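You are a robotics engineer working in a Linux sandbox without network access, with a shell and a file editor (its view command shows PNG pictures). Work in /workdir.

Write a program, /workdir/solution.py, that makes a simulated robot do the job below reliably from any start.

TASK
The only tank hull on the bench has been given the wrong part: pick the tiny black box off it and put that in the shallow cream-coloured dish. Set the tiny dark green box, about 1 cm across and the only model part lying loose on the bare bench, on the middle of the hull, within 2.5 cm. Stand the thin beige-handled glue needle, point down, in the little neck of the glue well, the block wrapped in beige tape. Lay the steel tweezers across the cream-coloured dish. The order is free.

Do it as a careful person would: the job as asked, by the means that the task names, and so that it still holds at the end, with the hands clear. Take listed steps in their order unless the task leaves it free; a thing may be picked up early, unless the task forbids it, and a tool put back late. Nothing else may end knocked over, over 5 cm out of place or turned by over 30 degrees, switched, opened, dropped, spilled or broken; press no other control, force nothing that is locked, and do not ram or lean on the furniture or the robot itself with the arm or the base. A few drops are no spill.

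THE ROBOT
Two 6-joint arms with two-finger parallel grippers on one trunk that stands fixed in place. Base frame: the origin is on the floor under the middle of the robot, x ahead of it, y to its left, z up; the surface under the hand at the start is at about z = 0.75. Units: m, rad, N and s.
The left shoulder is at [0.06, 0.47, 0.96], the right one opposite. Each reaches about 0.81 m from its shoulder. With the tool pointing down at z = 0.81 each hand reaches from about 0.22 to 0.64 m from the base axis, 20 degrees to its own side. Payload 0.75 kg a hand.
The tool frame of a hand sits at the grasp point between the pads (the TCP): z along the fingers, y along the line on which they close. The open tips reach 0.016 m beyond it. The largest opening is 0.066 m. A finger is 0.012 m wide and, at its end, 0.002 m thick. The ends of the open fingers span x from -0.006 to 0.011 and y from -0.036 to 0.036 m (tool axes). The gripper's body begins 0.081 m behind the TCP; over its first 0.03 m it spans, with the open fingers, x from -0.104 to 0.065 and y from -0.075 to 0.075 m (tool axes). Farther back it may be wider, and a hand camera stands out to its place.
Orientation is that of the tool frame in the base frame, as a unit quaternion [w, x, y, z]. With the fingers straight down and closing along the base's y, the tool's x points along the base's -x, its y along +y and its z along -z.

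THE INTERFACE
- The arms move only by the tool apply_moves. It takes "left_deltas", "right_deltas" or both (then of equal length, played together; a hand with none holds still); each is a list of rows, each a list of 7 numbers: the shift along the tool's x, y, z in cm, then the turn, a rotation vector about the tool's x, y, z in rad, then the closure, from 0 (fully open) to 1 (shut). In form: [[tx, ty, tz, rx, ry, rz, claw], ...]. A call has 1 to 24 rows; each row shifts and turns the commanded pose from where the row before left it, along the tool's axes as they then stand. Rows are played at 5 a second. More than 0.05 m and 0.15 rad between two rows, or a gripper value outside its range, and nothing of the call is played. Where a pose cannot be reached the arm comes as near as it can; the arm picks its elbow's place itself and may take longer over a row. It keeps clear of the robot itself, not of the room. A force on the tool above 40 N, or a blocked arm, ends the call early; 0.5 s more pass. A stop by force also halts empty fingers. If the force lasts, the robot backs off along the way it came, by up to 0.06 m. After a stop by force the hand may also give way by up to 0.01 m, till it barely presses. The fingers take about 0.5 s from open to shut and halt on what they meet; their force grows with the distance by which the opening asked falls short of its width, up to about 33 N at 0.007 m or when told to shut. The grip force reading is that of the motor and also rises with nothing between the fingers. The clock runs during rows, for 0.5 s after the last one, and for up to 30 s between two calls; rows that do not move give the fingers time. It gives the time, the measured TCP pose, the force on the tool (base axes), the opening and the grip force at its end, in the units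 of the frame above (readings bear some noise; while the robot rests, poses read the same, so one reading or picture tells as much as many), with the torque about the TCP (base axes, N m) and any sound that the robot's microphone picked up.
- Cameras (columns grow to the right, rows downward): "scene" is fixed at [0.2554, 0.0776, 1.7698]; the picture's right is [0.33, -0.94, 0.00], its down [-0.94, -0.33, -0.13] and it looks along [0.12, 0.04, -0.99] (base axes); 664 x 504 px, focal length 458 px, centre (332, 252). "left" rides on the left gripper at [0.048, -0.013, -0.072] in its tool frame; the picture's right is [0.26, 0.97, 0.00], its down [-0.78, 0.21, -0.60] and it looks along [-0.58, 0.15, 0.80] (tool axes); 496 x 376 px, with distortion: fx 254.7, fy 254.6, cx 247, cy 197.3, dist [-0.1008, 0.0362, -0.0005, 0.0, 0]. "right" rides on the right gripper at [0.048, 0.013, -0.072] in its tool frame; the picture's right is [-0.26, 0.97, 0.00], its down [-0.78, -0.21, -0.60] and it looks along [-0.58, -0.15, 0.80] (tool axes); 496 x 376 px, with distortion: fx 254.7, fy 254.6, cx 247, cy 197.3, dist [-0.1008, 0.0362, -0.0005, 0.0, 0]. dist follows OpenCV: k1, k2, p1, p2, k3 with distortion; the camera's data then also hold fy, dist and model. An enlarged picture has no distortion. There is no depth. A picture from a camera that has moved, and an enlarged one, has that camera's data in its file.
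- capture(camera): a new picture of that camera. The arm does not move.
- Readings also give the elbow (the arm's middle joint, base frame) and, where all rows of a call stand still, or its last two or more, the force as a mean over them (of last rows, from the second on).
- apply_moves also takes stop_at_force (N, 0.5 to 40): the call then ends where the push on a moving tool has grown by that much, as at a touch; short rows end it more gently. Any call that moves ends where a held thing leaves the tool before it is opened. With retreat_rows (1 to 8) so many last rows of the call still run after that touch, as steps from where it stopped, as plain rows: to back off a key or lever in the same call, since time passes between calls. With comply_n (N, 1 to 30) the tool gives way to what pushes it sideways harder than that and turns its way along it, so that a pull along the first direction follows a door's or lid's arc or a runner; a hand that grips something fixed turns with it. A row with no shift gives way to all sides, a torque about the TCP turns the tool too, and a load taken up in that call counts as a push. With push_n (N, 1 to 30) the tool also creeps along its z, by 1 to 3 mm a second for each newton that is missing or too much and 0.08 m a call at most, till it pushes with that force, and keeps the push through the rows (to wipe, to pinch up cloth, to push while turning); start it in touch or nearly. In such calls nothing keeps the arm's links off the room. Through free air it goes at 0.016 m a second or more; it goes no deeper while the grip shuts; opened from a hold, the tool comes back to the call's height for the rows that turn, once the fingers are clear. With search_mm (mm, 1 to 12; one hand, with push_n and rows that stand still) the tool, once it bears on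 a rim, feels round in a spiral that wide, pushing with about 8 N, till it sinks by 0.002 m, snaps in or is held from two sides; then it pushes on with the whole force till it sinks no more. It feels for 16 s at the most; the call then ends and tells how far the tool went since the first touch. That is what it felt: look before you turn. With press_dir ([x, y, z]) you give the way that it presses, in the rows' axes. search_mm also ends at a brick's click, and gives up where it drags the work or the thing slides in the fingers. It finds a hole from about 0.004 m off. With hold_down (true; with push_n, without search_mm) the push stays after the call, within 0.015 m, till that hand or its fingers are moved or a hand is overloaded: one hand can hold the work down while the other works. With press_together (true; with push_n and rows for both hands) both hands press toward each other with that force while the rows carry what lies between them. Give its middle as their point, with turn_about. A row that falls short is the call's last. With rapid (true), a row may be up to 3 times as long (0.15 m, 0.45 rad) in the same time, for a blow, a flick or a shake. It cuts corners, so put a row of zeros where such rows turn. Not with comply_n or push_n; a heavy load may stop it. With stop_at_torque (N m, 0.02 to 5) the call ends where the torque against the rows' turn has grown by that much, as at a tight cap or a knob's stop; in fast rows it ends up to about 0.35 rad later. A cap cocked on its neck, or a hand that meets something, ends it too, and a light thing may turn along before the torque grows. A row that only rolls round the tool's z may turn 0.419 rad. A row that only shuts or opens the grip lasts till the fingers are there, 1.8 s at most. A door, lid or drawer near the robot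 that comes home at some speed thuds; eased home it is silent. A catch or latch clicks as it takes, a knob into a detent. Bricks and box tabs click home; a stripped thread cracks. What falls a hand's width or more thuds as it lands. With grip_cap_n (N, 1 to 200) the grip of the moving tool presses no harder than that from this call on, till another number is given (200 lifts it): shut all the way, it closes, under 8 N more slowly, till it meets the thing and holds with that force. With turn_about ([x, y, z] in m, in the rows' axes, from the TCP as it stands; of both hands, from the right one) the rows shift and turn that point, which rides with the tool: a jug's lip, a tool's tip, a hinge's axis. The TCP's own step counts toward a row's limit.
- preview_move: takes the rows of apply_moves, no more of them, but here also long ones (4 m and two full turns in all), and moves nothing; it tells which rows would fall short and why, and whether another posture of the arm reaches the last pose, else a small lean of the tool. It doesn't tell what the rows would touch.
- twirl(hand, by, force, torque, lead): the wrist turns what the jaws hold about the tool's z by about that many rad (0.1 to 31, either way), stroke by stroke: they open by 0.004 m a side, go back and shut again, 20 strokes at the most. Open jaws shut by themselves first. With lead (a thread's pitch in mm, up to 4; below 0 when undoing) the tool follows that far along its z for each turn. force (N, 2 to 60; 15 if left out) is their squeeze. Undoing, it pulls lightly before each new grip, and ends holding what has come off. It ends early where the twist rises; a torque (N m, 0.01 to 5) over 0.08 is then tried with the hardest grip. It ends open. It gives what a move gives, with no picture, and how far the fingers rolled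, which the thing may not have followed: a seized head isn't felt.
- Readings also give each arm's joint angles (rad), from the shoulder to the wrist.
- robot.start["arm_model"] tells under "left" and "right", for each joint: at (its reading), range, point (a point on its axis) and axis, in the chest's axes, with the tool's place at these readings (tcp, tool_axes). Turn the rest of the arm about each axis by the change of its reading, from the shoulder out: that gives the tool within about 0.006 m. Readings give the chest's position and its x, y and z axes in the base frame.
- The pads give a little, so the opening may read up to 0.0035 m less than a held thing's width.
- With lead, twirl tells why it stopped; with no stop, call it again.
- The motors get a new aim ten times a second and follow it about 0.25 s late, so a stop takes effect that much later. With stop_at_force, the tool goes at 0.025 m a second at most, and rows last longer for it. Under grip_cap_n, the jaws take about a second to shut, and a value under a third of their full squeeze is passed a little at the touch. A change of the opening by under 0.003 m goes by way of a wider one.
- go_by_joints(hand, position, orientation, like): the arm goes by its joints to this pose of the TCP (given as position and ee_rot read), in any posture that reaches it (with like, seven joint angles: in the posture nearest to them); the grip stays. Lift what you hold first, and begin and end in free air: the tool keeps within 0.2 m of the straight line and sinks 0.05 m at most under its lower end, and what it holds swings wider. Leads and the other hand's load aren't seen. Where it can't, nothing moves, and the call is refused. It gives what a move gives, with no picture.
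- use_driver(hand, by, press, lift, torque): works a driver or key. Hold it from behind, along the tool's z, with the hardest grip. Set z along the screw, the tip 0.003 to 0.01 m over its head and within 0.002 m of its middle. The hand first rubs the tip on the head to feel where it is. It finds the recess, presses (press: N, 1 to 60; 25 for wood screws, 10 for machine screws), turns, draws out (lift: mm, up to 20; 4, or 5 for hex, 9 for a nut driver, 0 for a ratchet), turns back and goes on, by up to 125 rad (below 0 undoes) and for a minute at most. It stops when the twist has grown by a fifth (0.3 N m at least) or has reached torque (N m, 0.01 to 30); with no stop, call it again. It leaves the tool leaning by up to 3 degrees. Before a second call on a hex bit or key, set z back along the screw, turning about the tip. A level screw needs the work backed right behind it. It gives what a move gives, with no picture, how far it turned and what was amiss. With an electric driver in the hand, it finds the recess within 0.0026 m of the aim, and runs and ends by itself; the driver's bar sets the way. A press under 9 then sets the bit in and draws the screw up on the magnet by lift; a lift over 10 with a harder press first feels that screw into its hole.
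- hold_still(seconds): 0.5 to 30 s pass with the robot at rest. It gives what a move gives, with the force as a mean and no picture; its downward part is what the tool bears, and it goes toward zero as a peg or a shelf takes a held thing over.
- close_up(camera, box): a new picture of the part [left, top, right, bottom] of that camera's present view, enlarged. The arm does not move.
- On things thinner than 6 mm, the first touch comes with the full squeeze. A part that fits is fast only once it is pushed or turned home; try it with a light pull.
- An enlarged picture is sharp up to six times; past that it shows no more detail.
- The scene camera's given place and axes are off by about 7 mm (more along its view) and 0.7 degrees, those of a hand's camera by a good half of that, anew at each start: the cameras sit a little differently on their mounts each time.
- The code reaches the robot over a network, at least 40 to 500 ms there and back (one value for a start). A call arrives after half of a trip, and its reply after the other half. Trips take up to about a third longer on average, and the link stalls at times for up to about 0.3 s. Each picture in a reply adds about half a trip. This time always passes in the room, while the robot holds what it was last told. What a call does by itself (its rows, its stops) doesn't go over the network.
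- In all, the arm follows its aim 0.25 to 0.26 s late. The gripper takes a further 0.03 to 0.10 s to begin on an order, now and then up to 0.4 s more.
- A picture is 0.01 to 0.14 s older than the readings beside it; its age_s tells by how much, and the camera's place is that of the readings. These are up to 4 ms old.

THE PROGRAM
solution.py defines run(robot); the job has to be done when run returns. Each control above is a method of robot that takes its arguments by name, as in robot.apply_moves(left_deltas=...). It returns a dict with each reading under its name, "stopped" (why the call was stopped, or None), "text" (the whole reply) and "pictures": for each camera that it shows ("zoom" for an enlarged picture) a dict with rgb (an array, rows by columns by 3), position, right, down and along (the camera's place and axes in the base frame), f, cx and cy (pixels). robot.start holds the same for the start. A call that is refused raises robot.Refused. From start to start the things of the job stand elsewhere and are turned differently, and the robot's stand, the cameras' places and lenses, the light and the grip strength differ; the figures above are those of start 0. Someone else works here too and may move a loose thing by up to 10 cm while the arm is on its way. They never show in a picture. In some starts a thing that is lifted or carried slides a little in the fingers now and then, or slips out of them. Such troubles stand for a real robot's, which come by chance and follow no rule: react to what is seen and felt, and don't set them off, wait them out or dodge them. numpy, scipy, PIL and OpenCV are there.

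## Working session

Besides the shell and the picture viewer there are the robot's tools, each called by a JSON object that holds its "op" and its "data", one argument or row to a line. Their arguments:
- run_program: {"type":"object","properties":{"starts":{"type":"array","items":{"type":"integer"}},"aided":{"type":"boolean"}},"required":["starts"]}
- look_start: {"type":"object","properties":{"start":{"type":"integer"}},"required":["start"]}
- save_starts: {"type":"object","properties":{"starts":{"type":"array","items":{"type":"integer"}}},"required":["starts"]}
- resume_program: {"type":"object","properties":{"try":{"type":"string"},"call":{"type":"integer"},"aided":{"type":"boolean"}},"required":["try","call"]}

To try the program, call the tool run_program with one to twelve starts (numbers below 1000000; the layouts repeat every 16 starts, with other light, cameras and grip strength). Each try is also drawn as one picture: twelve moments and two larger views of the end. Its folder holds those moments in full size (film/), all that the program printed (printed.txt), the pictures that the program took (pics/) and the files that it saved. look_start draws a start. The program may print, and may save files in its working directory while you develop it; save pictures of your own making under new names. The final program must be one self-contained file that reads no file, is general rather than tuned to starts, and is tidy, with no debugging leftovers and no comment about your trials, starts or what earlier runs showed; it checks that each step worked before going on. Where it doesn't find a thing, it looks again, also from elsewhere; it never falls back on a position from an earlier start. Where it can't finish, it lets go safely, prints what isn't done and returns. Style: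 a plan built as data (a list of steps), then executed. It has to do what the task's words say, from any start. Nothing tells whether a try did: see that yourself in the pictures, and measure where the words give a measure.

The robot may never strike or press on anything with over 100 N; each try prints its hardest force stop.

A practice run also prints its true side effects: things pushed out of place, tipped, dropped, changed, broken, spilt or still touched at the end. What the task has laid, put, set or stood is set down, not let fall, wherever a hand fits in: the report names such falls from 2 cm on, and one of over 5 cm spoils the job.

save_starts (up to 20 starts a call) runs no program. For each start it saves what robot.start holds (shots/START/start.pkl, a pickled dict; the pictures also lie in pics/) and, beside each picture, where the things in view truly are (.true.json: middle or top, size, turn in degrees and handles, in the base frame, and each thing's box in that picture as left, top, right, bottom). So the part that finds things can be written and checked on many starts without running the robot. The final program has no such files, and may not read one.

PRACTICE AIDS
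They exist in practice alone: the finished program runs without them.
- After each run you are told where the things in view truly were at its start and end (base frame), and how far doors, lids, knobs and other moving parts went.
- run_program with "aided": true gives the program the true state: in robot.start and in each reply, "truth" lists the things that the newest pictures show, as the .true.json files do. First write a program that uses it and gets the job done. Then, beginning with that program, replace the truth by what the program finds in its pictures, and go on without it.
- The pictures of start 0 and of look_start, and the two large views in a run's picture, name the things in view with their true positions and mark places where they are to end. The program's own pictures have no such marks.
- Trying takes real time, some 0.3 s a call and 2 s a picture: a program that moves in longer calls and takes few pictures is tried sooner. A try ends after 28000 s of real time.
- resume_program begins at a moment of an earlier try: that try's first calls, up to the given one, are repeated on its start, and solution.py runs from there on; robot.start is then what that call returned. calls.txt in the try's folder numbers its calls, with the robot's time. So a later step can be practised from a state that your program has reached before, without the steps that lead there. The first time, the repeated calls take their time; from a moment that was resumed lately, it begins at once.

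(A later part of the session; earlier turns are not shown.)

```bash
cd /workdir && sed -n 1380,1844p solution.py
```

```text
def grasp(job, name, pose, gaps, points):
    """Close on a thing and lift it; `points` outline it."""
    close_on(job, name, pose, gaps)
    in_hand = (points - pose.way.ahead * heading(pose.way.facing)) @ pose.R
    job.held = Thing(name=name, pitch=pose.way.pitch, points=in_hand)
    job.handled.add(name)
    del job.seen[name]
    job.check_hold()
    lift(job, HOVER)
    job.grips.pop()


def free_slides(job, name, pose, points, directions, longest):
    """The shifts over the bench, within reach, for which both the hand and these points of a thing have room."""
    def room(slide):
        return np.array([job.room(pose.at + slide, pose.R, 0.012, name), clearance(points + slide, job.blocks(name))])

    def free(slide):
        return (room(slide) > needed).all() and job.arm.posture(pose.at + slide, pose.R) is not None

    needed = np.minimum(room(0.0) - 0.001, (0.0, 0.008))
    lengths = np.arange(0.01, longest, 0.01)[:, None]
    return [slide for direction in directions for slide in itertools.takewhile(free, lengths * heading(direction))]


def drag(job, name, pose, gaps, slide):
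    """Pinch a thing, or with no `gaps` set the fingertips down behind it, and slide it to a better place."""
    arm = job.arm
    if gaps:
        close_on(job, name, pose, gaps)
    else:
        touch(job, name, pose)
    arm.move(arm.true_pose()[0] + slide + (0.002 if gaps else -0.002) * UP, pose.R, stride=0.006, touching=True)
    arm.grip(0.012)
    lift(job, HOVER)
    raise Trouble(f"the {name} lay awkwardly; now for a new grip")


def set_down(job, pose, wider):
    job.go(pose.at + HOVER * UP, pose.R, margin=0.006)
    touch_down(job.arm, pose.at, pose.R, firmly=False)
    job.check_hold()
    job.held = None
    job.arm.grip(job.arm.opening + wider)
    lift(job, HOVER)
    job.arm.grip(FULL_GAP)


def set_aside(job, facings):
    """Lay what is held on the nearest part of the bench that is bare enough for it."""
    sheet = sheet_of(job.map, BENCH, 0.004)
    bare = sheet.seen & (sheet.smooth(sheet.light, 0.004) > -0.3) & (abs(sheet.yellow) < 0.15)
    space = cv2.distanceTransform(bare.astype(np.uint8), cv2.DIST_L2, 5) * sheet.grid.step
    needed = 0.025 + np.linalg.norm(job.load(), axis=1).max(initial=0.02)
    here = job.arm.true_pose()[0]
    for spot in sorted(sheet.grid.points()[::4, ::4][space[::4, ::4] > needed], key=lambda spot: apart(spot, here)):
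        try:
            pose = choose_pose(job, spot, ways(facings, [np.degrees(job.held.pitch)], [0], [0.03]))
        except Trouble:
            continue
        return set_down(job, pose, 0.02)
    raise Trouble(f"there is no bare place for the {job.held.name}")


def steady(job, name, aim, radius):
    """Look at a thing from near by, and again from its new place if it has moved; `aim` tells how to view it."""
    for _ in range(4):
        before = job.seen[name]
        thing = job.update(name, job.view(*aim(before), skip=2 * job.misses[name]), before.at, radius)
        if thing is None:
            job.misses[name] += 1
            # The larger things are unmistakable from above, so there the latest survey may do.
            if job.misses[name] > 2 and name in ("hull", "dish", "tweezers"):
                return before
            raise Trouble(f"a close look does not show the {name}")
        if apart(thing.at, before.at) < 0.02:
            job.misses[name] = 0
            return thing
    raise Trouble(f"each look shows the {name} elsewhere")


# ---------------------------------------------------------------- the boxes

def pick_box(job, name):
    gaps = 0.017, 0.0105, 0.007, 0.0018
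    leans, shifts = (0, 10, -10, 20, -20), (0.0, 0.003, -0.003)

    def pose_for(box):
        along = [(0.0, box.angle), (0.0, box.angle + np.pi)]
        across = [(0.8, facing + np.pi / 2) for _, facing in along]
        askew = [(1.0, facing + skew) for _, facing in along for skew in (-0.4, 0.4)]
        options = ways(along, leans, leans, gaps[:2], shifts=shifts)
        options += ways(across + askew, leans, leans, gaps[:1], shifts=shifts)
        return choose_pose(job, box.at, options, *["hull"] * int(box.at[2] == DECK))

    job.arm.grip(FULL_GAP)
    box = steady(job, name, lambda box: (box.at, pose_for(box).R, 0.125, 0.35, 0.02), 0.04)
    grasp(job, name, pose_for(box), gaps, np.zeros((1, 3)))


def put_box(job, name, holder, spot, facings):
    def pose_for(thing):
        pitches = np.degrees(job.held.pitch) + np.arange(-32, 33, 8)
        return choose_pose(job, spot(thing), ways(facings(thing), pitches, (0, 8, -8), [0.012], job.held.pitch), holder)

    from_above = job.seen[holder]
    thing = steady(job, holder, lambda thing: (thing.at, pose_for(thing).R, 0.135, 0.25, 0.05), 0.17)
    if holder == "dish" and apart(thing.at, from_above.at) < 0.004:
        thing = from_above
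    set_down(job, pose_for(thing), 0.007)
    box = job.update(name, job.arm.examine(spot(thing), 0.02), spot(thing), 0.03)
    if not (box and box.placed):
        raise Trouble(f"the {name} is not seen on the {holder}")


def put_in_dish(job, name):
    put_box(job, name, "dish", lambda dish: dish.spot, lambda dish: any_facing(30))


def put_on_hull(job, name):
    put_box(job, name, "hull", lambda hull: hull.at,
            lambda hull: [(0.0, hull.angle + side * np.pi / 2) for side in (-1, 1)])


# ---------------------------------------------------------------- the tweezers

TWEEZERS_GAPS = 0.024, 0.015, 0.008


def tweezers_points(angle, shift=0.0):
    """Points along tweezers that lie at this angle, measured from the spot `shift` beyond their middle."""
    return (np.linspace(-TWEEZERS_HALF, TWEEZERS_HALF, 9) - shift)[:, None] * heading(angle)


def tweezers_pose(job, tweezers, most_skew, skew_cost=1.0, shift=0.0):
    """The hand rather comes askew, so that the jaws turn the tweezers, than leaning far to one side."""
    point = at_height(tweezers.at + shift * heading(tweezers.angle), tweezers.level)
    pitches, rolls, ends = np.arange(-40, 41, 5), (0, 5, -5, 10, -10), (tweezers.angle, tweezers.angle + np.pi)
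    shifts = (0.0,) if shift else (0.0, 0.02, -0.02)
    options = ways([(0.0, end) for end in ends], pitches, rolls, TWEEZERS_GAPS[:2], shifts=shifts)
    options += ways([(3.0, end) for end in ends], pitches, np.r_[-40:-14:5, 15:41:5], TWEEZERS_GAPS[:2], shifts=shifts)
    for skew in np.radians([side * angle for angle in (15, 30, 45, 55, 62) for side in (1, -1) if angle <= most_skew]):
        swept = np.concatenate([point + tweezers_points(tweezers.angle + part * skew, shift) for part in (0.5, 1.0)])
        if tweezers.level == BENCH and clearance(swept, job.blocks("tweezers")) > 0.008:
            gap = min(FULL_GAP, TWEEZERS_GAPS[0] + 0.03 * np.tan(abs(skew)))
            for roll in rolls:
                facings = [(skew_cost * abs(skew) * (1 + abs(roll) / 15), end + skew) for end in ends]
                options += ways(facings, pitches, [roll], [gap])
    pose = choose_pose(job, point, options, "tweezers", *["dish"] * int(tweezers.level == RIM))
    # A hand that leans far gets only the blades' upper edges and must not squeeze them hard.
    pose.gaps = 0.036, *TWEEZERS_GAPS, 0.0006 if abs(pose.way.roll) < 0.2 else 0.0022
    return pose


def awkward(job, tweezers):
    """Whether the tweezers lie on the bench where there is no grip of them, or far out with no good one."""
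    if tweezers.level != BENCH:
        return False
    far = apart(tweezers.at, job.arm.chain.points[0]) > job.arm.chain.span + 0.055
    with contextlib.suppress(Trouble):
        return tweezers_pose(job, tweezers, 45).cost > 2.2 and far
    return True


def draw_nearer(job, name):
    """Pinch the tweezers wherever the hand reaches them, or else rake them, and slide them toward the shoulder."""
    tweezers, choices = job.seen[name], []
    inward = bearing(job.arm.chain.points[0] - tweezers.at)
    along, across = heading(tweezers.angle), heading(tweezers.angle + np.pi / 2)
    across *= np.sign(across @ heading(inward))
    rakes = ways([(5.0, inward + np.pi + veer) for veer in np.radians(np.arange(-60, 61, 15))],
                 np.arange(16, 45, 4), np.arange(-32, 33, 8), [0.003])
    lying, veers = tweezers.at + tweezers_points(tweezers.angle), np.linspace(-0.8, 0.8, 7)

    def consider(pose, gaps, points, direction, cost):
        longest = 0.045 + apart(pose.at, tweezers.at) + 0.03 * (not gaps)
        slides = free_slides(job, name, pose, points, direction + veers, longest)
        slide = max(slides, key=heading(inward).dot, default=np.zeros(3))
        choices.append((pose.cost + cost + 400 * max(0.0, 0.025 - slide @ heading(inward)), pose, gaps, slide))

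    for shift in (0.0, 0.012, -0.012, 0.025, -0.025, 0.04, -0.04, 0.052, -0.052):
        with contextlib.suppress(Trouble):
            pose = tweezers_pose(job, tweezers, 62, shift=shift)
            ahead = shift * np.sign(heading(pose.way.facing) @ along) + pose.way.ahead
            consider(pose, pose.gaps, pose.at + tweezers_points(pose.way.facing, ahead), inward, 12 * abs(shift))
        for behind, cost in ((0.011, 0.0), (0.006, 2.0)):
            with contextlib.suppress(Trouble):
                point = at_height(tweezers.at, BENCH) + shift * along - behind * across
                pose = choose_pose(job, point, rakes, name, least=-0.006)
                consider(pose, (), lying, bearing(across), cost + 40 * abs(shift))
    if not choices:
        raise Trouble(f"the hand does not reach the {name}")
    drag(job, name, *min(choices, key=lambda choice: choice[0])[1:])


def pick_tweezers(job, name):
    job.arm.grip(FULL_GAP)
    from_above = job.seen[name]
    if awkward(job, from_above):
        draw_nearer(job, name)
    tweezers = steady(job, name, lambda t: (t.at, tweezers_pose(job, t, 45, 8.0).R, 0.19, 0.45, 0.075), 0.19)
    # Their ends show better from above than from near by.
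    slide = (from_above.at - tweezers.at) @ heading(tweezers.angle) * heading(tweezers.angle)
    if apart(tweezers.at + slide, from_above.at) < 0.005 and np.linalg.norm(slide) < 0.025:
        tweezers.at = tweezers.at + slide
    pose = tweezers_pose(job, tweezers, 45)
    grasp(job, name, pose, pose.gaps, tweezers_points(pose.way.facing))


def lay_tweezers(job, name):
    def pose_for(dish):
        options = ways(any_facing(15), [np.degrees(job.held.pitch)], (0, 8, -8, 16, -16), [0.024])
        return choose_pose(job, dish.at, options, "dish", offset=job.held.points.mean(0))

    dish = steady(job, "dish", lambda dish: (dish.at, pose_for(dish).R, 0.135, 0.25, 0.05), 0.17)
    set_down(job, pose_for(dish), 0.02)


# ---------------------------------------------------------------- the needle

SIDE_VIEWS = np.radians([50, 115, 65, 100])
NEEDLE_GAPS = 0.015, 0.0095, 0.006, 0.0008
HANDLE_GRIP, WELL_DEPTH = 0.002, 0.035


def needle_points(shoulder, along):
    """Points from the end of the needle's handle to its tip; the shoulder is where the wire begins."""
    return shoulder + np.linspace(-2 * HANDLE_HALF, WIRE, 12)[:, None] * along


def needle_pose(job, needle):
    """Grip the handle so that the wire runs forward from the fingers and can be swung to point down."""
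    gaps, rolls, shifts = NEEDLE_GAPS[:2], np.arange(-24, 25, 8), (0.0, 0.006, -0.006)
    ready = ways([(0.0, needle.angle + np.pi)], np.arange(-30, -5, 4), rolls, gaps, np.radians(-20), shifts)
    either_end = [(3.0, needle.angle), (3.0, needle.angle + np.pi)]
    anyhow = ways(either_end, np.arange(-30, 31, 10), rolls, gaps, shifts=shifts)
    return choose_pose(job, at_height(needle.at, BENCH) + HANDLE_GRIP * heading(needle.angle), ready + anyhow)


def hemmed_in(job, needle):
    """Whether the needle lies so near to something else that it cannot be gripped or lifted freely."""
    along = heading(needle.angle)
    with contextlib.suppress(Trouble):
        needle_pose(job, needle)
        return clearance(needle_points(needle.at + HANDLE_HALF * along, along), job.blocks()) < 0.003
    return True


def draw_clear(job, name):
    """Pinch the needle wherever the fingers have most room, by its wire if need be, and slide it into the open."""
    needle, choices = job.seen[name], []
    along = heading(needle.angle)
    points = needle_points(needle.at + HANDLE_HALF * along, along)
    options = ways([(0.0, needle.angle), (0.0, needle.angle + np.pi)], np.arange(-30, 31, 10), np.arange(-24, 25, 8),
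                   NEEDLE_GAPS[:2])
    for shift in (0.0, -0.006, -0.012, 0.012, 0.024, 0.036, 0.043, 0.049):
        with contextlib.suppress(Trouble):
            pose = choose_pose(job, at_height(needle.at, BENCH) + shift * along, options, least=-0.004)
            choices.append((pose.cost + 20 * abs(shift), pose))
    if not choices:
        raise Trouble(f"there is no room for the fingers beside the {name}")
    pose = min(choices, key=lambda choice: choice[0])[1]

    def merit(slide):
        # A pull toward the tip may draw the fingers off the wire.
        effort = 0.1 * np.linalg.norm(slide) + 0.2 * max(0.0, slide @ along)
        return min(0.025, clearance(points + slide, job.blocks())) - effort

    slides = free_slides(job, name, pose, points, np.radians(np.arange(0, 360, 15)), 0.075)
    slide = max(slides, key=merit, default=np.zeros(3))
    if merit(slide) > merit(np.zeros(3)):
        drag(job, name, pose, (*NEEDLE_GAPS[:-1], 0.003, 0.0), slide)


def pick_needle(job, name):
    def aim(needle):
        R = tool_axes(needle.angle + np.pi) if hemmed_in(job, needle) else needle_pose(job, needle).R
        return needle.at + 0.02 * heading(needle.angle), R, 0.16, 0.3, 0.045

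    job.arm.grip(FULL_GAP)
    needle = steady(job, name, aim, 0.14)
    if hemmed_in(job, needle):
        draw_clear(job, name)
    along = heading(needle.angle)
    grasp(job, name, needle_pose(job, needle), NEEDLE_GAPS, needle_points((HANDLE_HALF - HANDLE_GRIP) * along, along))


def sight_needle(job, shoulder, wire):
    """The needle's shoulder and direction over the well, from two side views by the other hand's camera."""
    helper, neck, sightings = job.helper, job.seen["well"].at, []
    facing_now = bearing(helper.true_pose()[1][:, 2])
    for facing in [*sorted(SIDE_VIEWS[:2], key=lambda f: abs(f - facing_now)), *SIDE_VIEWS[2:]]:
        R = tool_axes(facing, np.radians(32))
        p = viewpoint(helper, neck + 0.025 * UP, R, 0.25, 0.3)
        if any(abs(facing - other.facing) < 0.5 for other in sightings) or helper.posture(p, R) is None:
            continue
        if np.linalg.norm(helper.true_pose()[0] - p) > 0.015:
            travel(helper, p, R, [TALL_THINGS])
        pictures = helper.examine((neck + shoulder) / 2, 0.022 + 0.4 * np.linalg.norm(shoulder - neck))
        seen = find_neck(pictures, neck, 0.03)
        if seen is None:
            continue
        swing = turn(np.cross(unit(seen.at - pictures[0].p), unit(neck - pictures[0].p)))
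        pictures = [camera.placed(camera.p, swing @ camera.R) for camera in pictures]
        sighting = find_upright_needle(pictures, shoulder, 0.025, wire)
        if sighting:
            sighting.facing = facing
            sightings.append(sighting)
        if len(sightings) == 2:
            across = [np.eye(3) - np.outer(s.rays[0], s.rays[0]) for s in sightings]
            at = np.linalg.solve(sum(across), sum(a @ s.eye for a, s in zip(across, sightings)))
            direction = unit(np.cross(*(np.cross(*s.rays) for s in sightings)))
            if np.linalg.norm(across[0] @ (at - sightings[0].eye)) < 0.002:
                return at, -np.sign(direction[2]) * direction
            sightings.pop(0)
    raise Trouble("the needle is not seen over the well")


def check_needle(job, wire):
    """See how the needle now sits in the fingers; returns how far its ends have moved there."""
    before = job.held.points
    p, R = job.arm.true_pose()
    shoulder, direction = sight_needle(job, p + R @ (before[-1] - WIRE * unit(before[-1] - before[0])), wire)
    job.held.points = needle_points((shoulder - p) @ R, direction @ R)
    return np.linalg.norm(job.held.points - before, axis=1).max()


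def upright_axes(job, neck):
    """The tool's axes that hang the needle straight down, and how deep it can go in with them."""
    along = job.held.points[-1] - job.held.points[0]
    upright, choices = np.arctan2(along[0], along[2]), []
    options = [Way(abs(facing + 0.8) / 4 + 8 * lean, facing, upright - lean, 0.0, 0.03, 0.0)
               for facing in np.radians(np.arange(-105, 16, 15)) for lean in (0.0, 0.08)]
    for slide in (0.004, 0.009, 0.014):
        with contextlib.suppress(Trouble):
            pose = choose_pose(job, neck - (WELL_DEPTH - slide) * UP, options, "well", offset=job.held.points[-1])
            choices.append((pose.cost + 60 * slide, WELL_DEPTH - slide, pose.R))
    if not choices or along[0] < 0:
        pointing = np.pi / 2 - np.pi * (along[0] > 0)
        set_aside(job, [(abs(turned), pointing + turned) for turned in (0.0, 0.4, -0.4, 0.8, -0.8)])
        raise Trouble("the needle needs a new grip")
    return min(choices, key=lambda choice: choice[0])[1:]


def swing_upright(job, R):
    """Turn the hand to these axes in stages, low over the bench and as near by as there is room."""
    p, start = job.arm.true_pose()
    for part in (0.4, 1.0):
        axes = turn(part * turn_vector(R @ start.T)) @ start
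        lowest = (outline(job.arm, job.load()) @ axes.T)[:, 2].min()
        for outward, spare in itertools.product((0.0, 0.03, 0.06, 0.09, 0.12), (0.015, 0.035)):
            place = at_height(p + outward * heading(0.0), LOW_THINGS.top + spare - lowest)
            if job.room(place, axes, 0.004) > 0.01 and job.arm.posture(place, axes) is not None:
                job.go(place, axes)
                break


def stand_needle(job, name):
    arm, neck = job.arm, job.seen["well"].at

    def tip_at(height):
        return neck + height * UP - R @ job.held.points[-1]

    swing_upright(job, upright_axes(job, neck)[1])
    for _ in range(6):
        depth, R = upright_axes(job, neck)
        job.go(tip_at(0.016), R, margin=0.01)
        if check_needle(job, WIRE - 0.005) > 0.008:
            continue
        arm.move(tip_at(0.005), R, within=0.0012, stride=0.006)
        arm.move(tip_at(-0.01), R, stride=0.003)
        job.check_hold()
        check_needle(job, WIRE - 0.014)
        tip = arm.true_pose()[0] + arm.true_pose()[1] @ job.held.points[-1]
        if apart(tip, neck) < 0.0052 and tip[2] < NECK_TOP - 0.004:
            break
        lift(job, 0.025)
    else:
        raise Trouble("the needle does not go into the neck")
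    arm.move(tip_at(-depth), R, stride=0.004, touching=True)
    job.held = None
    needle = job.seen[name] = Thing(at=neck, standing=True, placed=False)
    arm.grip(0.012)
    arm.grip(0.035)
    arm.move(arm.true_pose()[0] - 0.04 * R[:, 2] + 0.015 * UP, R)
    shoulder, _ = sight_needle(job, neck + (WIRE - WELL_DEPTH) * UP, 0.006)
    needle.placed = apart(shoulder, neck) < 0.011 and 0 < shoulder[2] - NECK_TOP < 0.025


# ---------------------------------------------------------------- the plan

Step = collections.namedtuple("Step", "thing holder pick put wording")
PLAN = [
    Step("black box", "dish", pick_box, put_in_dish, "put the black box in the dish"),
    Step("green box", "hull", pick_box, put_on_hull, "set the green box on the middle of the hull"),
    Step("tweezers", "dish", pick_tweezers, lay_tweezers, "lay the tweezers across the dish"),
    Step("needle", "well", pick_needle, stand_needle, "stand the needle in the glue well"),
]
TRIES = 8


def attempt(job, action, *arguments):
    """Whether the action went through; if not, the reason is printed and the hold is checked."""
    try:
        action(*arguments)
        return True
    except (Trouble, job.robot.Refused) as trouble:
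        print(f"Trouble: {trouble}")
    with contextlib.suppress(Trouble, job.robot.Refused):
        job.arm.grip(job.arm.gap)
        job.check_hold()
    return False


def do_step(job, step):
    if not job.held:
        job.find(step.thing)
        if job.placed(step.thing):
            return
    job.find(step.holder)
    if not job.held:
        step.pick(job, step.thing)
    step.put(job, step.thing)


def let_go(job):
    for _ in range(3):
        if job.held:
            attempt(job, job.rise)
            attempt(job, set_aside, job, any_facing(30))


def look_over(job):
    """Whether the bench could be surveyed; a load that hinders this is laid down."""
    for _ in range(4):
        if attempt(job, job.survey):
            return True
        let_go(job)
    return False


def work(job):
    """Look over the bench and take up the first step that is not done, until none is left to try."""
    tries = collections.Counter()
    while look_over(job):
        waiting = [step for step in PLAN if not job.placed(step.thing) and tries[step] < TRIES]
        step = next((step for step in waiting if not job.held or job.held.name == step.thing), None)
        if step is None:
            break
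        tries[step] += 1
        attempt(job, do_step, job, step)
        if tries[step] == TRIES:
            let_go(job)
    let_go(job)


def run(robot):
    job = Job(robot)
    if any(attempt(job, job.register) for _ in range(3)):
        work(job)
    attempt(job, job.step_aside)
    for step in PLAN:
        print("Done:" if job.placed(step.thing) else "Not done:", step.wording)
```

```bash
cd /workdir && cp solution.py /tmp/solution_054.py && rm -rf /tmp/src_054 && cp -r src /tmp/src_054 && md5sum solution.py
```

```text
ac3ead2d96f7d500e2b9246edeb0f059  solution.py
```

{"op": "run_program", "data": {
  "starts": [234,235,236,237,238,239,246,248,240,241]
}}

```text
start 234: the program ran to its end; ended at 447 s after 255 calls; force stops 0; side effects: none; picture: runs/054_start234/film.png
truly, at the start (base frame, m): glue needle middle [0.32, 0.136, 0.752], turned 0.0 degrees; taped glue well middle [0.327, 0.0, 0.769], turned -90.0 degrees; stowage box middle [0.43, 0.17, 0.765], turned -90.0 degrees; dish flaps top [0.443, 0.328, 0.751], turned -104.0 degrees; stowage box middle [0.296, 0.323, 0.751], turned 108.0 degrees; glue-stained reject hull middle [0.43, 0.17, 0.759], turned 0.0 degrees; steel tweezers middle [0.646, 0.214, 0.754], turned -144.0 degrees; taped flap dish middle [0.443, 0.328, 0.756], turned -104.0 degrees; lid middle [0.474, -0.002, 0.868], turned 70.0 degrees; black dipping cap middle [0.274, 0.023, 0.754], turned -90.0 degrees; lid middle [0.5, 0.05, 0.878], turned -134.0 degrees; hook dish middle [0.261, -0.062, 0.757], turned -90.0 degrees; glue bottle middle [0.474, -0.002, 0.811], turned 70.0 degrees; glue remover bottle middle [0.5, 0.05, 0.816], turned -134.0 degrees; wheel dish middle [0.407, -0.079, 0.757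], turned -90.0 degrees; spare wheel middle [0.423, -0.055, 0.753], turned -90.0 degrees
truly, at the end (base frame, m): glue needle middle [0.329, 0.008, 0.788], turned 38.0 degrees; taped glue well middle [0.327, 0.0, 0.769], turned -90.0 degrees; dish flaps top [0.443, 0.328, 0.751], turned -104.0 degrees; stowage box middle [0.436, 0.171, 0.765], turned -89.0 degrees; glue-stained reject hull middle [0.435, 0.168, 0.759], turned 0.0 degrees; steel tweezers middle [0.445, 0.324, 0.767], turned -14.0 degrees; taped flap dish middle [0.443, 0.328, 0.756], turned -104.0 degrees; counting scale middle [0.31, -0.68, 0.759], turned -87.0 degrees; counting scale tare button middle [0.227, -0.739, 0.769], slid to -0.0 (shut 0.0, open 0.002); reject bin middle [0.555, -0.47, 0.813], turned -90.0 degrees; hatch dish middle [0.286, -0.22, 0.757], turned -90.0 degrees; masking tape middle [0.605, -0.32, 0.762], turned -90.0 degrees
truly, parts that move: tweezer arm turns from 0 (shut) to 6 (open) degrees: -0 at the start, -0 to 6.1 on the way, -0 at the end; dial turns from 0 (shut) to 355 (open) degrees: 0 at the start, 0 to 0 on the way, 0 at the end; counting scale tare button slides from 0 (shut) to 2 (open) mm: -0 at the start, -0 to -0 on the way, -0 at the end
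Done: put the black box in the dish
Done: set the green box on the middle of the hull
Done: lay the tweezers across the dish
Done: stand the needle in the glue well

start 235: the program ran to its end; ended at 443 s after 252 calls; force stops 0; side effects: none; picture: runs/054_start235/film.png
truly, at the start (base frame, m): glue needle middle [0.32, 0.136, 0.752], turned 0.0 degrees; taped glue well middle [0.327, 0.0, 0.769], turned -90.0 degrees; stowage box middle [0.43, 0.17, 0.765], turned -90.0 degrees; dish flaps top [0.58, 0.332, 0.751], turned 18.0 degrees; stowage box middle [0.36, 0.241, 0.751], turned -142.0 degrees; glue-stained reject hull middle [0.43, 0.17, 0.759], turned 0.0 degrees; steel tweezers middle [0.574, 0.135, 0.754], turned 84.0 degrees; taped flap dish middle [0.58, 0.332, 0.756], turned 18.0 degrees; lid middle [0.474, -0.002, 0.868], turned 70.0 degrees; lid middle [0.5, 0.05, 0.878], turned -134.0 degrees; glue bottle middle [0.474, -0.002, 0.811], turned 70.0 degrees; hatch cover middle [0.383, -0.066, 0.752], turned -90.0 degrees; hatch cover middle [0.395, -0.06, 0.752], turned -50.0 degrees; hatch cover middle [0.404, -0.069, 0.755], turned -20.0 degrees; hatch cover middle [0.387, -0.082, 0.755], turned 110.0 degrees; glue remover bottle middle [0.5, 0.05, 0.816], turned -134.0 degrees
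truly, at the end (base frame, m): glue needle middle [0.328, 0.001, 0.788], turned 23.0 degrees; taped glue well middle [0.327, 0.0, 0.769], turned -90.0 degrees; dish flaps top [0.58, 0.332, 0.751], turned 18.0 degrees; stowage box middle [0.437, 0.168, 0.765], turned -90.0 degrees; glue-stained reject hull middle [0.439, 0.166, 0.759], turned 0.0 degrees; steel tweezers middle [0.578, 0.331, 0.767], turned -105.0 degrees; taped flap dish middle [0.58, 0.332, 0.756], turned 18.0 degrees; counting scale middle [0.31, -0.68, 0.759], turned -87.0 degrees; counting scale tare button middle [0.227, -0.739, 0.769], slid to -0.0 (shut 0.0, open 0.002); reject bin middle [0.555, -0.47, 0.813], turned -90.0 degrees; hatch dish middle [0.286, -0.221, 0.757], turned -90.0 degrees; masking tape middle [0.605, -0.32, 0.762], turned -90.0 degrees
truly, parts that move: dial turns from 0 (shut) to 355 (open) degrees: 0 at the start, 0 to 0 on the way, 0 at the end; tweezer arm turns from 0 (shut) to 6 (open) degrees: -0 at the start, -0 to 6.1 on the way, -0 at the end; counting scale tare button slides from 0 (shut) to 2 (open) mm: -0 at the start, -0 to -0 on the way, -0 at the end
Done: put the black box in the dish
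Done: set the green box on the middle of the hull
Done: lay the tweezers across the dish
Done: stand the needle in the glue well

start 236: the program ran to its end; ended at 455 s after 270 calls; force stops 0; side effects: none; picture: runs/054_start236/film.png
truly, at the start (base frame, m): glue needle middle [0.32, 0.186, 0.752], turned 0.0 degrees; taped glue well middle [0.327, 0.05, 0.769], turned -90.0 degrees; stowage box middle [0.43, 0.22, 0.765], turned -90.0 degrees; dish flaps top [0.501, 0.368, 0.751], turned -19.0 degrees; glue-stained reject hull middle [0.43, 0.22, 0.759], turned 0.0 degrees; steel tweezers middle [0.419, 0.171, 0.754], turned -4.0 degrees; taped flap dish middle [0.501, 0.368, 0.756], turned -19.0 degrees; lid middle [0.474, 0.048, 0.868], turned 70.0 degrees; lid middle [0.5, 0.1, 0.878], turned -134.0 degrees; glue bottle middle [0.474, 0.048, 0.811], turned 70.0 degrees; hatch cover middle [0.383, -0.016, 0.752], turned -90.0 degrees; hatch cover middle [0.387, -0.032, 0.755], turned 110.0 degrees; hatch cover middle [0.395, -0.01, 0.752], turned -50.0 degrees; hatch cover middle [0.404, -0.019, 0.755], turned -20.0 degrees; hatch cover middle [0.396, -0.041, 0.755], turned -80.0 degrees; wheel dish middle [0.407, -0.029, 0.757], turned -90.0 degrees
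truly, at the end (base frame, m): glue needle middle [0.329, 0.052, 0.788], turned 20.0 degrees; taped glue well middle [0.327, 0.05, 0.769], turned -90.0 degrees; dish flaps top [0.501, 0.367, 0.751], turned -18.0 degrees; stowage box middle [0.428, 0.219, 0.765], turned 90.0 degrees; glue-stained reject hull middle [0.431, 0.219, 0.759], turned 0.0 degrees; steel tweezers middle [0.503, 0.369, 0.766], turned 165.0 degrees; taped flap dish middle [0.501, 0.367, 0.756], turned -18.0 degrees; counting scale middle [0.31, -0.63, 0.759], turned -87.0 degrees; counting scale tare button middle [0.227, -0.689, 0.769], slid to -0.0 (shut 0.0, open 0.002); reject bin middle [0.555, -0.42, 0.813], turned -90.0 degrees; hatch dish middle [0.286, -0.17, 0.757], turned -90.0 degrees; sponge middle [0.39, -0.86, 0.766]
truly, parts that move: tweezer arm turns from 0 (shut) to 6 (open) degrees: -0 at the start, -0 to 6.1 on the way, -0 at the end; dial turns from 0 (shut) to 355 (open) degrees: 0 at the start, 0 to 0 on the way, 0 at the end; counting scale tare button slides from 0 (shut) to 2 (open) mm: -0 at the start, -0 to -0 on the way, -0 at the end
Done: put the black box in the dish
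Done: set the green box on the middle of the hull
Done: lay the tweezers across the dish
Done: stand the needle in the glue well

start 237: the program ran to its end; ended at 518 s after 275 calls; force stops 0; side effects: none; picture: runs/054_start237/film.png
truly, at the start (base frame, m): glue needle middle [0.32, 0.136, 0.752], turned 0.0 degrees; taped glue well middle [0.327, 0.0, 0.769], turned -90.0 degrees; stowage box middle [0.43, 0.17, 0.765], turned -90.0 degrees; dish flaps top [0.475, 0.38, 0.751], turned 21.0 degrees; glue-stained reject hull middle [0.43, 0.17, 0.759], turned 0.0 degrees; steel tweezers middle [0.631, 0.09, 0.754], turned -39.0 degrees; taped flap dish middle [0.475, 0.38, 0.756], turned 21.0 degrees; lid middle [0.474, -0.002, 0.868], turned 70.0 degrees; black dipping cap middle [0.274, 0.023, 0.754], turned -90.0 degrees; lid middle [0.5, 0.05, 0.878], turned -134.0 degrees; hook dish middle [0.261, -0.062, 0.757], turned -90.0 degrees; hatch cover middle [0.383, -0.066, 0.752], turned -90.0 degrees; glue bottle middle [0.474, -0.002, 0.811], turned 70.0 degrees; hatch cover middle [0.395, -0.06, 0.752], turned -50.0 degrees; hatch cover middle [0.387, -0.082, 0.755], turned 110.0 degrees; hatch cover middle [0.404, -0.069, 0.755], turned -20.0 degrees
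truly, at the end (base frame, m): glue needle middle [0.322, 0.007, 0.789], turned 52.0 degrees; taped glue well middle [0.327, 0.0, 0.769], turned -90.0 degrees; stowage box middle [0.498, 0.379, 0.753], turned -16.0 degrees; dish flaps top [0.475, 0.379, 0.751], turned 19.0 degrees; stowage box middle [0.434, 0.171, 0.765], turned -90.0 degrees; glue-stained reject hull middle [0.431, 0.169, 0.759], turned 0.0 degrees; steel tweezers middle [0.471, 0.38, 0.766], turned -59.0 degrees; taped flap dish middle [0.475, 0.379, 0.756], turned 19.0 degrees; counting scale middle [0.31, -0.68, 0.759], turned -87.0 degrees; reject bin middle [0.555, -0.47, 0.813], turned -90.0 degrees; counting scale tare button middle [0.227, -0.739, 0.769], slid to -0.0 (shut 0.0, open 0.002); hatch dish middle [0.286, -0.22, 0.757], turned -90.0 degrees; masking tape middle [0.605, -0.32, 0.762], turned -90.0 degrees
truly, parts that move: tweezer arm turns from 0 (shut) to 6 (open) degrees: -0 at the start, -0 to 6.1 on the way, -0 at the end; dial turns from 0 (shut) to 355 (open) degrees: 0 at the start, 0 to 0 on the way, 0 at the end; counting scale tare button slides from 0 (shut) to 2 (open) mm: -0 at the start, -0 to -0 on the way, -0 at the end
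Done: put the black box in the dish
Done: set the green box on the middle of the hull
Done: lay the tweezers across the dish
Done: stand the needle in the glue well

start 238: the program ran to its end; ended at 523 s after 259 calls; force stops 0; side effects: none; picture: runs/054_start238/film.png
truly, at the start (base frame, m): glue needle middle [0.32, 0.136, 0.752], turned 0.0 degrees; taped glue well middle [0.327, 0.0, 0.769], turned -90.0 degrees; stowage box middle [0.43, 0.17, 0.765], turned -90.0 degrees; dish flaps top [0.46, 0.342, 0.751], turned -82.0 degrees; stowage box middle [0.419, 0.271, 0.751], turned -68.0 degrees; glue-stained reject hull middle [0.43, 0.17, 0.759], turned 0.0 degrees; steel tweezers middle [0.66, 0.236, 0.754], turned 167.0 degrees; taped flap dish middle [0.46, 0.342, 0.756], turned -82.0 degrees; lid middle [0.474, -0.002, 0.868], turned 70.0 degrees; lid middle [0.5, 0.05, 0.878], turned -134.0 degrees; glue bottle middle [0.474, -0.002, 0.811], turned 70.0 degrees; hatch cover middle [0.383, -0.066, 0.752], turned -90.0 degrees; hatch cover middle [0.395, -0.06, 0.752], turned -50.0 degrees; hatch cover middle [0.404, -0.069, 0.755], turned -20.0 degrees; hatch cover middle [0.387, -0.082, 0.755], turned 110.0 degrees; glue remover bottle middle [0.5, 0.05, 0.816], turned -134.0 degrees
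truly, at the end (base frame, m): glue needle middle [0.324, 0.009, 0.789], turned 56.0 degrees; taped glue well middle [0.327, 0.0, 0.769], turned -90.0 degrees; dish flaps top [0.46, 0.341, 0.751], turned -83.0 degrees; stowage box middle [0.423, 0.17, 0.765], turned -90.0 degrees; glue-stained reject hull middle [0.426, 0.169, 0.759], turned 0.0 degrees; steel tweezers middle [0.457, 0.342, 0.767], turned -165.0 degrees; taped flap dish middle [0.46, 0.341, 0.756], turned -83.0 degrees; counting scale middle [0.31, -0.68, 0.759], turned -87.0 degrees; reject bin middle [0.555, -0.47, 0.813], turned -90.0 degrees; counting scale tare button middle [0.227, -0.739, 0.769], slid to -0.0 (shut 0.0, open 0.002); hatch dish middle [0.286, -0.221, 0.757], turned -90.0 degrees; masking tape middle [0.605, -0.32, 0.762], turned -90.0 degrees
truly, parts that move: tweezer arm turns from 0 (shut) to 6 (open) degrees: -0 at the start, -0 to 6.1 on the way, -0 at the end; counting scale tare button slides from 0 (shut) to 2 (open) mm: -0 at the start, -0 to -0 on the way, -0 at the end
Done: put the black box in the dish
Done: set the green box on the middle of the hull
Done: lay the tweezers across the dish
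Done: stand the needle in the glue well

start 239: the program ran to its end; ended at 452 s after 243 calls; force stops 0; side effects: none; picture: runs/054_start239/film.png
truly, at the start (base frame, m): glue needle middle [0.32, 0.136, 0.752], turned 0.0 degrees; taped glue well middle [0.327, 0.0, 0.769], turned -90.0 degrees; stowage box middle [0.43, 0.17, 0.765], turned -90.0 degrees; dish flaps top [0.447, 0.261, 0.751], turned 13.0 degrees; glue-stained reject hull middle [0.43, 0.17, 0.759], turned 0.0 degrees; steel tweezers middle [0.605, 0.15, 0.754], turned 123.0 degrees; taped flap dish middle [0.447, 0.261, 0.756], turned 13.0 degrees; lid middle [0.474, -0.002, 0.868], turned 70.0 degrees; lid middle [0.5, 0.05, 0.878], turned -134.0 degrees; glue bottle middle [0.474, -0.002, 0.811], turned 70.0 degrees; hatch cover middle [0.383, -0.066, 0.752], turned -90.0 degrees; hatch cover middle [0.395, -0.06, 0.752], turned -50.0 degrees; hatch cover middle [0.404, -0.069, 0.755], turned -20.0 degrees; hatch cover middle [0.387, -0.082, 0.755], turned 110.0 degrees; spare wheel middle [0.387, -0.081, 0.753], turned -90.0 degrees; glue remover bottle middle [0.5, 0.05, 0.816], turned -134.0 degrees
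truly, at the end (base frame, m): glue needle middle [0.327, 0.009, 0.789], turned 23.0 degrees; taped glue well middle [0.327, 0.0, 0.769], turned -90.0 degrees; stowage box middle [0.471, 0.258, 0.753], turned 167.0 degrees; dish flaps top [0.447, 0.264, 0.751], turned 14.0 degrees; stowage box middle [0.43, 0.168, 0.765], turned 91.0 degrees; glue-stained reject hull middle [0.431, 0.169, 0.759], turned 0.0 degrees; steel tweezers middle [0.445, 0.266, 0.767], turned -179.0 degrees; taped flap dish middle [0.447, 0.264, 0.756], turned 14.0 degrees; counting scale middle [0.31, -0.68, 0.759], turned -87.0 degrees; reject bin middle [0.555, -0.47, 0.813], turned -90.0 degrees; counting scale tare button middle [0.227, -0.739, 0.769], slid to -0.0 (shut 0.0, open 0.002); hatch dish middle [0.286, -0.221, 0.757], turned -90.0 degrees; masking tape middle [0.605, -0.32, 0.762], turned -90.0 degrees
truly, parts that move: dial turns from 0 (shut) to 355 (open) degrees: 0 at the start, 0 to 0 on the way, 0 at the end; tweezer arm turns from 0 (shut) to 6 (open) degrees: -0 at the start, -0 to 6.1 on the way, -0 at the end; counting scale tare button slides from 0 (shut) to 2 (open) mm: -0 at the start, -0 to -0 on the way, -0 at the end
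Done: put the black box in the dish
Done: set the green box on the middle of the hull
Done: lay the tweezers across the dish
Done: stand the needle in the glue well

start 246: the program ran to its end; ended at 457 s after 255 calls; force stops 0; side effects: none; picture: runs/054_start246/film.png
truly, at the start (base frame, m): glue needle middle [0.32, 0.136, 0.752], turned 0.0 degrees; taped glue well middle [0.327, 0.0, 0.769], turned -90.0 degrees; stowage box middle [0.43, 0.17, 0.765], turned -90.0 degrees; dish flaps top [0.5, 0.289, 0.751], turned -61.0 degrees; glue-stained reject hull middle [0.43, 0.17, 0.759], turned 0.0 degrees; steel tweezers middle [0.478, 0.12, 0.754], turned -177.0 degrees; taped flap dish middle [0.5, 0.289, 0.756], turned -61.0 degrees; lid middle [0.474, -0.002, 0.868], turned 70.0 degrees; lid middle [0.5, 0.05, 0.878], turned -134.0 degrees; glue bottle middle [0.474, -0.002, 0.811], turned 70.0 degrees; hatch cover middle [0.383, -0.066, 0.752], turned -90.0 degrees; hatch cover middle [0.395, -0.06, 0.752], turned -50.0 degrees; hatch cover middle [0.404, -0.069, 0.755], turned -20.0 degrees; glue remover bottle middle [0.5, 0.05, 0.816], turned -134.0 degrees; hatch cover middle [0.387, -0.082, 0.755], turned 110.0 degrees; spare wheel middle [0.387, -0.081, 0.753], turned -90.0 degrees
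truly, at the end (base frame, m): glue needle middle [0.33, 0.004, 0.788], turned 11.0 degrees; taped glue well middle [0.327, 0.0, 0.769], turned -90.0 degrees; dish flaps top [0.502, 0.288, 0.751], turned -61.0 degrees; stowage box middle [0.43, 0.17, 0.765], turned 85.0 degrees; glue-stained reject hull middle [0.433, 0.17, 0.759], turned 0.0 degrees; steel tweezers middle [0.504, 0.291, 0.767], turned 120.0 degrees; taped flap dish middle [0.502, 0.288, 0.756], turned -61.0 degrees; counting scale middle [0.31, -0.68, 0.759], turned -87.0 degrees; reject bin middle [0.555, -0.47, 0.813], turned -90.0 degrees; counting scale tare button middle [0.227, -0.739, 0.769], slid to -0.0 (shut 0.0, open 0.002); hatch dish middle [0.286, -0.221, 0.757], turned -90.0 degrees; masking tape middle [0.605, -0.32, 0.762], turned -90.0 degrees
truly, parts that move: tweezer arm turns from 0 (shut) to 6 (open) degrees: -0 at the start, -0 to 6.1 on the way, -0 at the end; dial turns from 0 (shut) to 355 (open) degrees: 0 at the start, 0 to 0 on the way, 0 at the end; counting scale tare button slides from 0 (shut) to 2 (open) mm: -0 at the start, -0 to -0 on the way, -0 at the end
Done: put the black box in the dish
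Done: set the green box on the middle of the hull
Done: lay the tweezers across the dish
Done: stand the needle in the glue well

start 248: the program ran to its end; ended at 701 s after 364 calls; force stops 0; side effects: none; picture: runs/054_start248/film.png
truly, at the start (base frame, m): taped glue well middle [0.327, 0.0, 0.769], turned -90.0 degrees; stowage box middle [0.43, 0.17, 0.765], turned -90.0 degrees; dish flaps top [0.634, 0.259, 0.751], turned 117.0 degrees; glue-stained reject hull middle [0.43, 0.17, 0.759], turned 0.0 degrees; steel tweezers middle [0.646, 0.118, 0.754], turned -125.0 degrees; taped flap dish middle [0.634, 0.259, 0.756], turned 117.0 degrees; lid middle [0.474, -0.002, 0.868], turned 70.0 degrees; lid middle [0.5, 0.05, 0.878], turned -134.0 degrees; glue bottle middle [0.474, -0.002, 0.811], turned 70.0 degrees; hatch cover middle [0.383, -0.066, 0.752], turned -90.0 degrees; hatch cover middle [0.387, -0.082, 0.755], turned 110.0 degrees; hatch cover middle [0.395, -0.06, 0.752], turned -50.0 degrees; hatch cover middle [0.404, -0.069, 0.755], turned -20.0 degrees; hatch cover middle [0.396, -0.092, 0.755], turned -80.0 degrees; wheel dish middle [0.407, -0.079, 0.757], turned -90.0 degrees; hatch cover middle [0.387, -0.093, 0.752], turned 30.0 degrees
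truly, at the end (base frame, m): glue needle middle [0.326, 0.0, 0.788], turned 70.0 degrees; taped glue well middle [0.327, 0.0, 0.769], turned -90.0 degrees; dish flaps top [0.632, 0.26, 0.751], turned 117.0 degrees; stowage box middle [0.431, 0.169, 0.765], turned 90.0 degrees; glue-stained reject hull middle [0.433, 0.17, 0.759], turned 0.0 degrees; steel tweezers middle [0.63, 0.263, 0.767], turned 165.0 degrees; taped flap dish middle [0.632, 0.26, 0.756], turned 117.0 degrees; counting scale middle [0.31, -0.68, 0.759], turned -87.0 degrees; reject bin middle [0.555, -0.47, 0.813], turned -90.0 degrees; counting scale tare button middle [0.227, -0.739, 0.769], slid to -0.0 (shut 0.0, open 0.002); drying fan plug middle [0.423, 0.985, 0.86], turned 90.0 degrees; hatch dish middle [0.286, -0.221, 0.757], turned -90.0 degrees; masking tape middle [0.605, -0.32, 0.762], turned -90.0 degrees; dial middle [0.59, 0.71, 0.798], turned to 0.0 degrees (shut 0.0, open 355.0)
truly, parts that move: dial turns from 0 (shut) to 355 (open) degrees: 0 at the start, 0 to 0 on the way, 0 at the end; tweezer arm turns from 0 (shut) to 6 (open) degrees: -0 at the start, -0 to 6.1 on the way, -0 at the end; drying fan vanes turns from 0 (shut) to 180 (open) degrees: 0 at the start, 0 to 0 on the way, 0 at the end; drying fan speed dial turns from 0 (shut) to 120 (open) degrees: 0 at the start, 0 to 0 on the way, 0 at the end; counting scale tare button slides from 0 (shut) to 2 (open) mm: -0 at the start, -0 to -0 on the way, -0 at the end
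Trouble: the tweezers lay awkwardly; now for a new grip
Trouble: the fingers do not hold the tweezers
Done: put the black box in the dish
Done: set the green box on the middle of the hull
Done: lay the tweezers across the dish
Done: stand the needle in the glue well

start 240: the program ran to its end; ended at 479 s after 250 calls; force stops 0; side effects: none; picture: runs/054_start240/film.png
truly, at the start (base frame, m): glue needle middle [0.32, 0.136, 0.752], turned 0.0 degrees; taped glue well middle [0.327, 0.0, 0.769], turned -90.0 degrees; stowage box middle [0.43, 0.17, 0.765], turned -90.0 degrees; dish flaps top [0.495, 0.288, 0.751], turned 132.0 degrees; stowage box middle [0.388, 0.277, 0.751], turned -45.0 degrees; glue-stained reject hull middle [0.43, 0.17, 0.759], turned 0.0 degrees; steel tweezers middle [0.668, 0.197, 0.754], turned 152.0 degrees; taped flap dish middle [0.495, 0.288, 0.756], turned 132.0 degrees; lid middle [0.474, -0.002, 0.868], turned 70.0 degrees; black dipping cap middle [0.274, 0.023, 0.754], turned -90.0 degrees; hook dish middle [0.261, -0.063, 0.757], turned -90.0 degrees; lid middle [0.5, 0.05, 0.878], turned -134.0 degrees; hatch cover middle [0.383, -0.066, 0.752], turned -90.0 degrees; glue bottle middle [0.474, -0.002, 0.811], turned 70.0 degrees; hatch cover middle [0.395, -0.06, 0.752], turned -50.0 degrees; hatch cover middle [0.387, -0.082, 0.755], turned 110.0 degrees
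truly, at the end (base frame, m): glue needle middle [0.33, 0.005, 0.788], turned 6.0 degrees; taped glue well middle [0.327, 0.0, 0.769], turned -90.0 degrees; dish flaps top [0.495, 0.287, 0.751], turned 132.0 degrees; stowage box middle [0.433, 0.17, 0.765], turned 90.0 degrees; glue-stained reject hull middle [0.435, 0.168, 0.759], turned 0.0 degrees; steel tweezers middle [0.487, 0.289, 0.767], turned -178.0 degrees; taped flap dish middle [0.495, 0.287, 0.756], turned 132.0 degrees; counting scale middle [0.31, -0.68, 0.759], turned -87.0 degrees; reject bin middle [0.555, -0.47, 0.813], turned -90.0 degrees; counting scale tare button middle [0.227, -0.739, 0.769], slid to -0.0 (shut 0.0, open 0.002); hatch dish middle [0.286, -0.221, 0.757], turned -90.0 degrees; masking tape middle [0.605, -0.32, 0.762], turned -90.0 degrees; dial middle [0.59, 0.71, 0.798], turned to 0.0 degrees (shut 0.0, open 355.0); plate dish middle [0.33, -0.134, 0.757], turned -90.0 degrees
truly, parts that move: dial turns from 0 (shut) to 355 (open) degrees: 0 at the start, 0 to 0 on the way, 0 at the end; tweezer arm turns from 0 (shut) to 6 (open) degrees: -0 at the start, -0 to 6.1 on the way, -0 at the end; counting scale tare button slides from 0 (shut) to 2 (open) mm: -0 at the start, -0 to -0 on the way, -0 at the end
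Done: put the black box in the dish
Done: set the green box on the middle of the hull
Done: lay the tweezers across the dish
Done: stand the needle in the glue well

start 241: the program ran to its end; ended at 498 s after 297 calls; force stops 0; side effects: none; picture: runs/054_start241/film.png
truly, at the start (base frame, m): glue needle middle [0.32, 0.136, 0.752], turned 0.0 degrees; taped glue well middle [0.327, 0.0, 0.769], turned -90.0 degrees; stowage box middle [0.43, 0.17, 0.765], turned -90.0 degrees; dish flaps top [0.485, 0.325, 0.751], turned 75.0 degrees; stowage box middle [0.302, 0.309, 0.751], turned -29.0 degrees; glue-stained reject hull middle [0.43, 0.17, 0.759], turned 0.0 degrees; steel tweezers middle [0.626, 0.149, 0.754], turned 23.0 degrees; taped flap dish middle [0.485, 0.325, 0.756], turned 75.0 degrees; lid middle [0.474, -0.002, 0.868], turned 70.0 degrees; lid middle [0.5, 0.05, 0.878], turned -134.0 degrees; glue bottle middle [0.474, -0.002, 0.811], turned 70.0 degrees; glue remover bottle middle [0.5, 0.05, 0.816], turned -134.0 degrees; hatch cover middle [0.383, -0.066, 0.752], turned -90.0 degrees; hatch cover middle [0.395, -0.06, 0.752], turned -50.0 degrees; black dipping cap middle [0.274, 0.023, 0.754], turned -90.0 degrees; hatch cover middle [0.404, -0.069, 0.755], turned -20.0 degrees
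truly, at the end (base frame, m): glue needle middle [0.323, 0.008, 0.788], turned 22.0 degrees; taped glue well middle [0.327, 0.0, 0.769], turned -90.0 degrees; stowage box middle [0.503, 0.342, 0.753], turned 165.0 degrees; dish flaps top [0.485, 0.325, 0.751], turned 75.0 degrees; stowage box middle [0.425, 0.171, 0.765], turned -89.0 degrees; glue-stained reject hull middle [0.425, 0.17, 0.759], turned 0.0 degrees; steel tweezers middle [0.484, 0.323, 0.767], turned -44.0 degrees; taped flap dish middle [0.485, 0.325, 0.756], turned 75.0 degrees; counting scale middle [0.31, -0.68, 0.759], turned -87.0 degrees; counting scale tare button middle [0.227, -0.739, 0.769], slid to -0.0 (shut 0.0, open 0.002); reject bin middle [0.555, -0.47, 0.813], turned -90.0 degrees; hatch dish middle [0.286, -0.221, 0.757], turned -90.0 degrees; masking tape middle [0.605, -0.32, 0.762], turned -90.0 degrees
truly, parts that move: dial turns from 0 (shut) to 355 (open) degrees: 0 at the start, 0 to 0 on the way, 0 at the end; tweezer arm turns from 0 (shut) to 6 (open) degrees: -0 at the start, -0 to 6.1 on the way, -0 at the end; counting scale tare button slides from 0 (shut) to 2 (open) mm: -0 at the start, -0 to -0 on the way, -0 at the end
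Trouble: the fingers do not hold the needle
Done: put the black box in the dish
Done: set the green box on the middle of the hull
Done: lay the tweezers across the dish
Done: stand the needle in the glue well
```

```bash
cd /workdir && cat /tmp/crop2.py; echo ----; cat /tmp/crop.py; ls runs/054_start234 runs/054_start234/film; ls runs/054_start234/pics | tail -12
```

```text
import sys,glob,json,numpy as np,cv2
tiles=[]
for a in sys.argv[1:]:
    r,x,y=a.split(':');best=None
    for f in sorted(glob.glob(f'/workdir/runs/{r}/pics/*_zoom.json'))[-9:]:
        d=json.load(open(f));im=cv2.imread(f[:-4]+'png');v=np.array([float(x),float(y),.765])-d['position']
        z=v@d['along'];u,w=d['cx']+d['f']*(v@d['right'])/z,d['cy']+d['f']*(v@d['down'])/z
        m=min(u,w,im.shape[1]-u,im.shape[0]-w)
        if best is None or m>best[0]:best=(m,im,u,w,d['f']/z)
    m,im,u,w,s=best;h=int(.09*s);t=cv2.getRectSubPix(im,(2*h,2*h),(u,w));t=cv2.resize(t,(360,360),interpolation=cv2.INTER_CUBIC);cv2.putText(t,r,(5,20),0,.6,(0,0,255),2);tiles.append(t)
while len(tiles)%4 and len(tiles)>4:tiles.append(0*tiles[0])
cv2.imwrite('/workdir/v/dishes.png',np.vstack([np.hstack(tiles[i:i+4]) for i in range(0,len(tiles),4)]))
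----
import sys,glob,json,numpy as np,cv2
tiles=[]
for r in sys.argv[1:]:
    best=None
    for f in sorted(glob.glob(f'/workdir/runs/{r}/pics/*_zoom.json'))[-9:]:
        d=json.load(open(f));im=cv2.imread(f[:-4]+'png');v=np.array([.43,.17,.765])-d['position']
        z=v@d['along'];u,w=d['cx']+d['f']*(v@d['right'])/z,d['cy']+d['f']*(v@d['down'])/z
        m=min(u,w,im.shape[1]-u,im.shape[0]-w)
        if best is None or m>best[0]:best=(m,im,u,w,d['f']/z)
    m,im,u,w,s=best;h=int(.075*s);t=cv2.getRectSubPix(im,(2*h,2*h),(u,w));t=cv2.resize((255*(t/255)**.55).astype(np.uint8),(360,360),interpolation=cv2.INTER_CUBIC);cv2.putText(t,r,(5,20),0,.6,(0,0,255),2);tiles.append(t)
cv2.imwrite('/workdir/v/hulls.png',np.hstack(tiles))
runs/054_start234:
calls.txt
film
film.png
pics
printed.txt
solution.py

runs/054_start234/film:
00_0s.png
01_21s.png
02_48s.png
03_78s.png
04_111s.png
05_141s.png
06_187s.png
07_233s.png
08_282s.png
09_339s.png
10_401s.png
11_447s.png
285_zoom.json
285_zoom.png
286_zoom.json
286_zoom.png
287_zoom.json
287_zoom.png
288_zoom.json
288_zoom.png
289_zoom.json
289_zoom.png
290_zoom.json
290_zoom.png
```

```bash
cd /workdir && python3 /tmp/crop2.py 054_start234:0.443:0.328 054_start235:0.58:0.332 054_start236:0.501:0.367 054_start237:0.475:0.379 054_start238:0.46:0.341 054_start239:0.447:0.264 054_start246:0.502:0.288 054_start248:0.632:0.26 054_start240:0.495:0.287 054_start241:0.485:0.325; cat runs/054_start248/printed.txt runs/054_start241/printed.txt
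```

```text
Trouble: the tweezers lay awkwardly; now for a new grip
Trouble: the fingers do not hold the tweezers
Done: put the black box in the dish
Done: set the green box on the middle of the hull
Done: lay the tweezers across the dish
Done: stand the needle in the glue well
Trouble: the fingers do not hold the needle
Done: put the black box in the dish
Done: set the green box on the middle of the hull
Done: lay the tweezers across the dish
Done: stand the needle in the glue well
```

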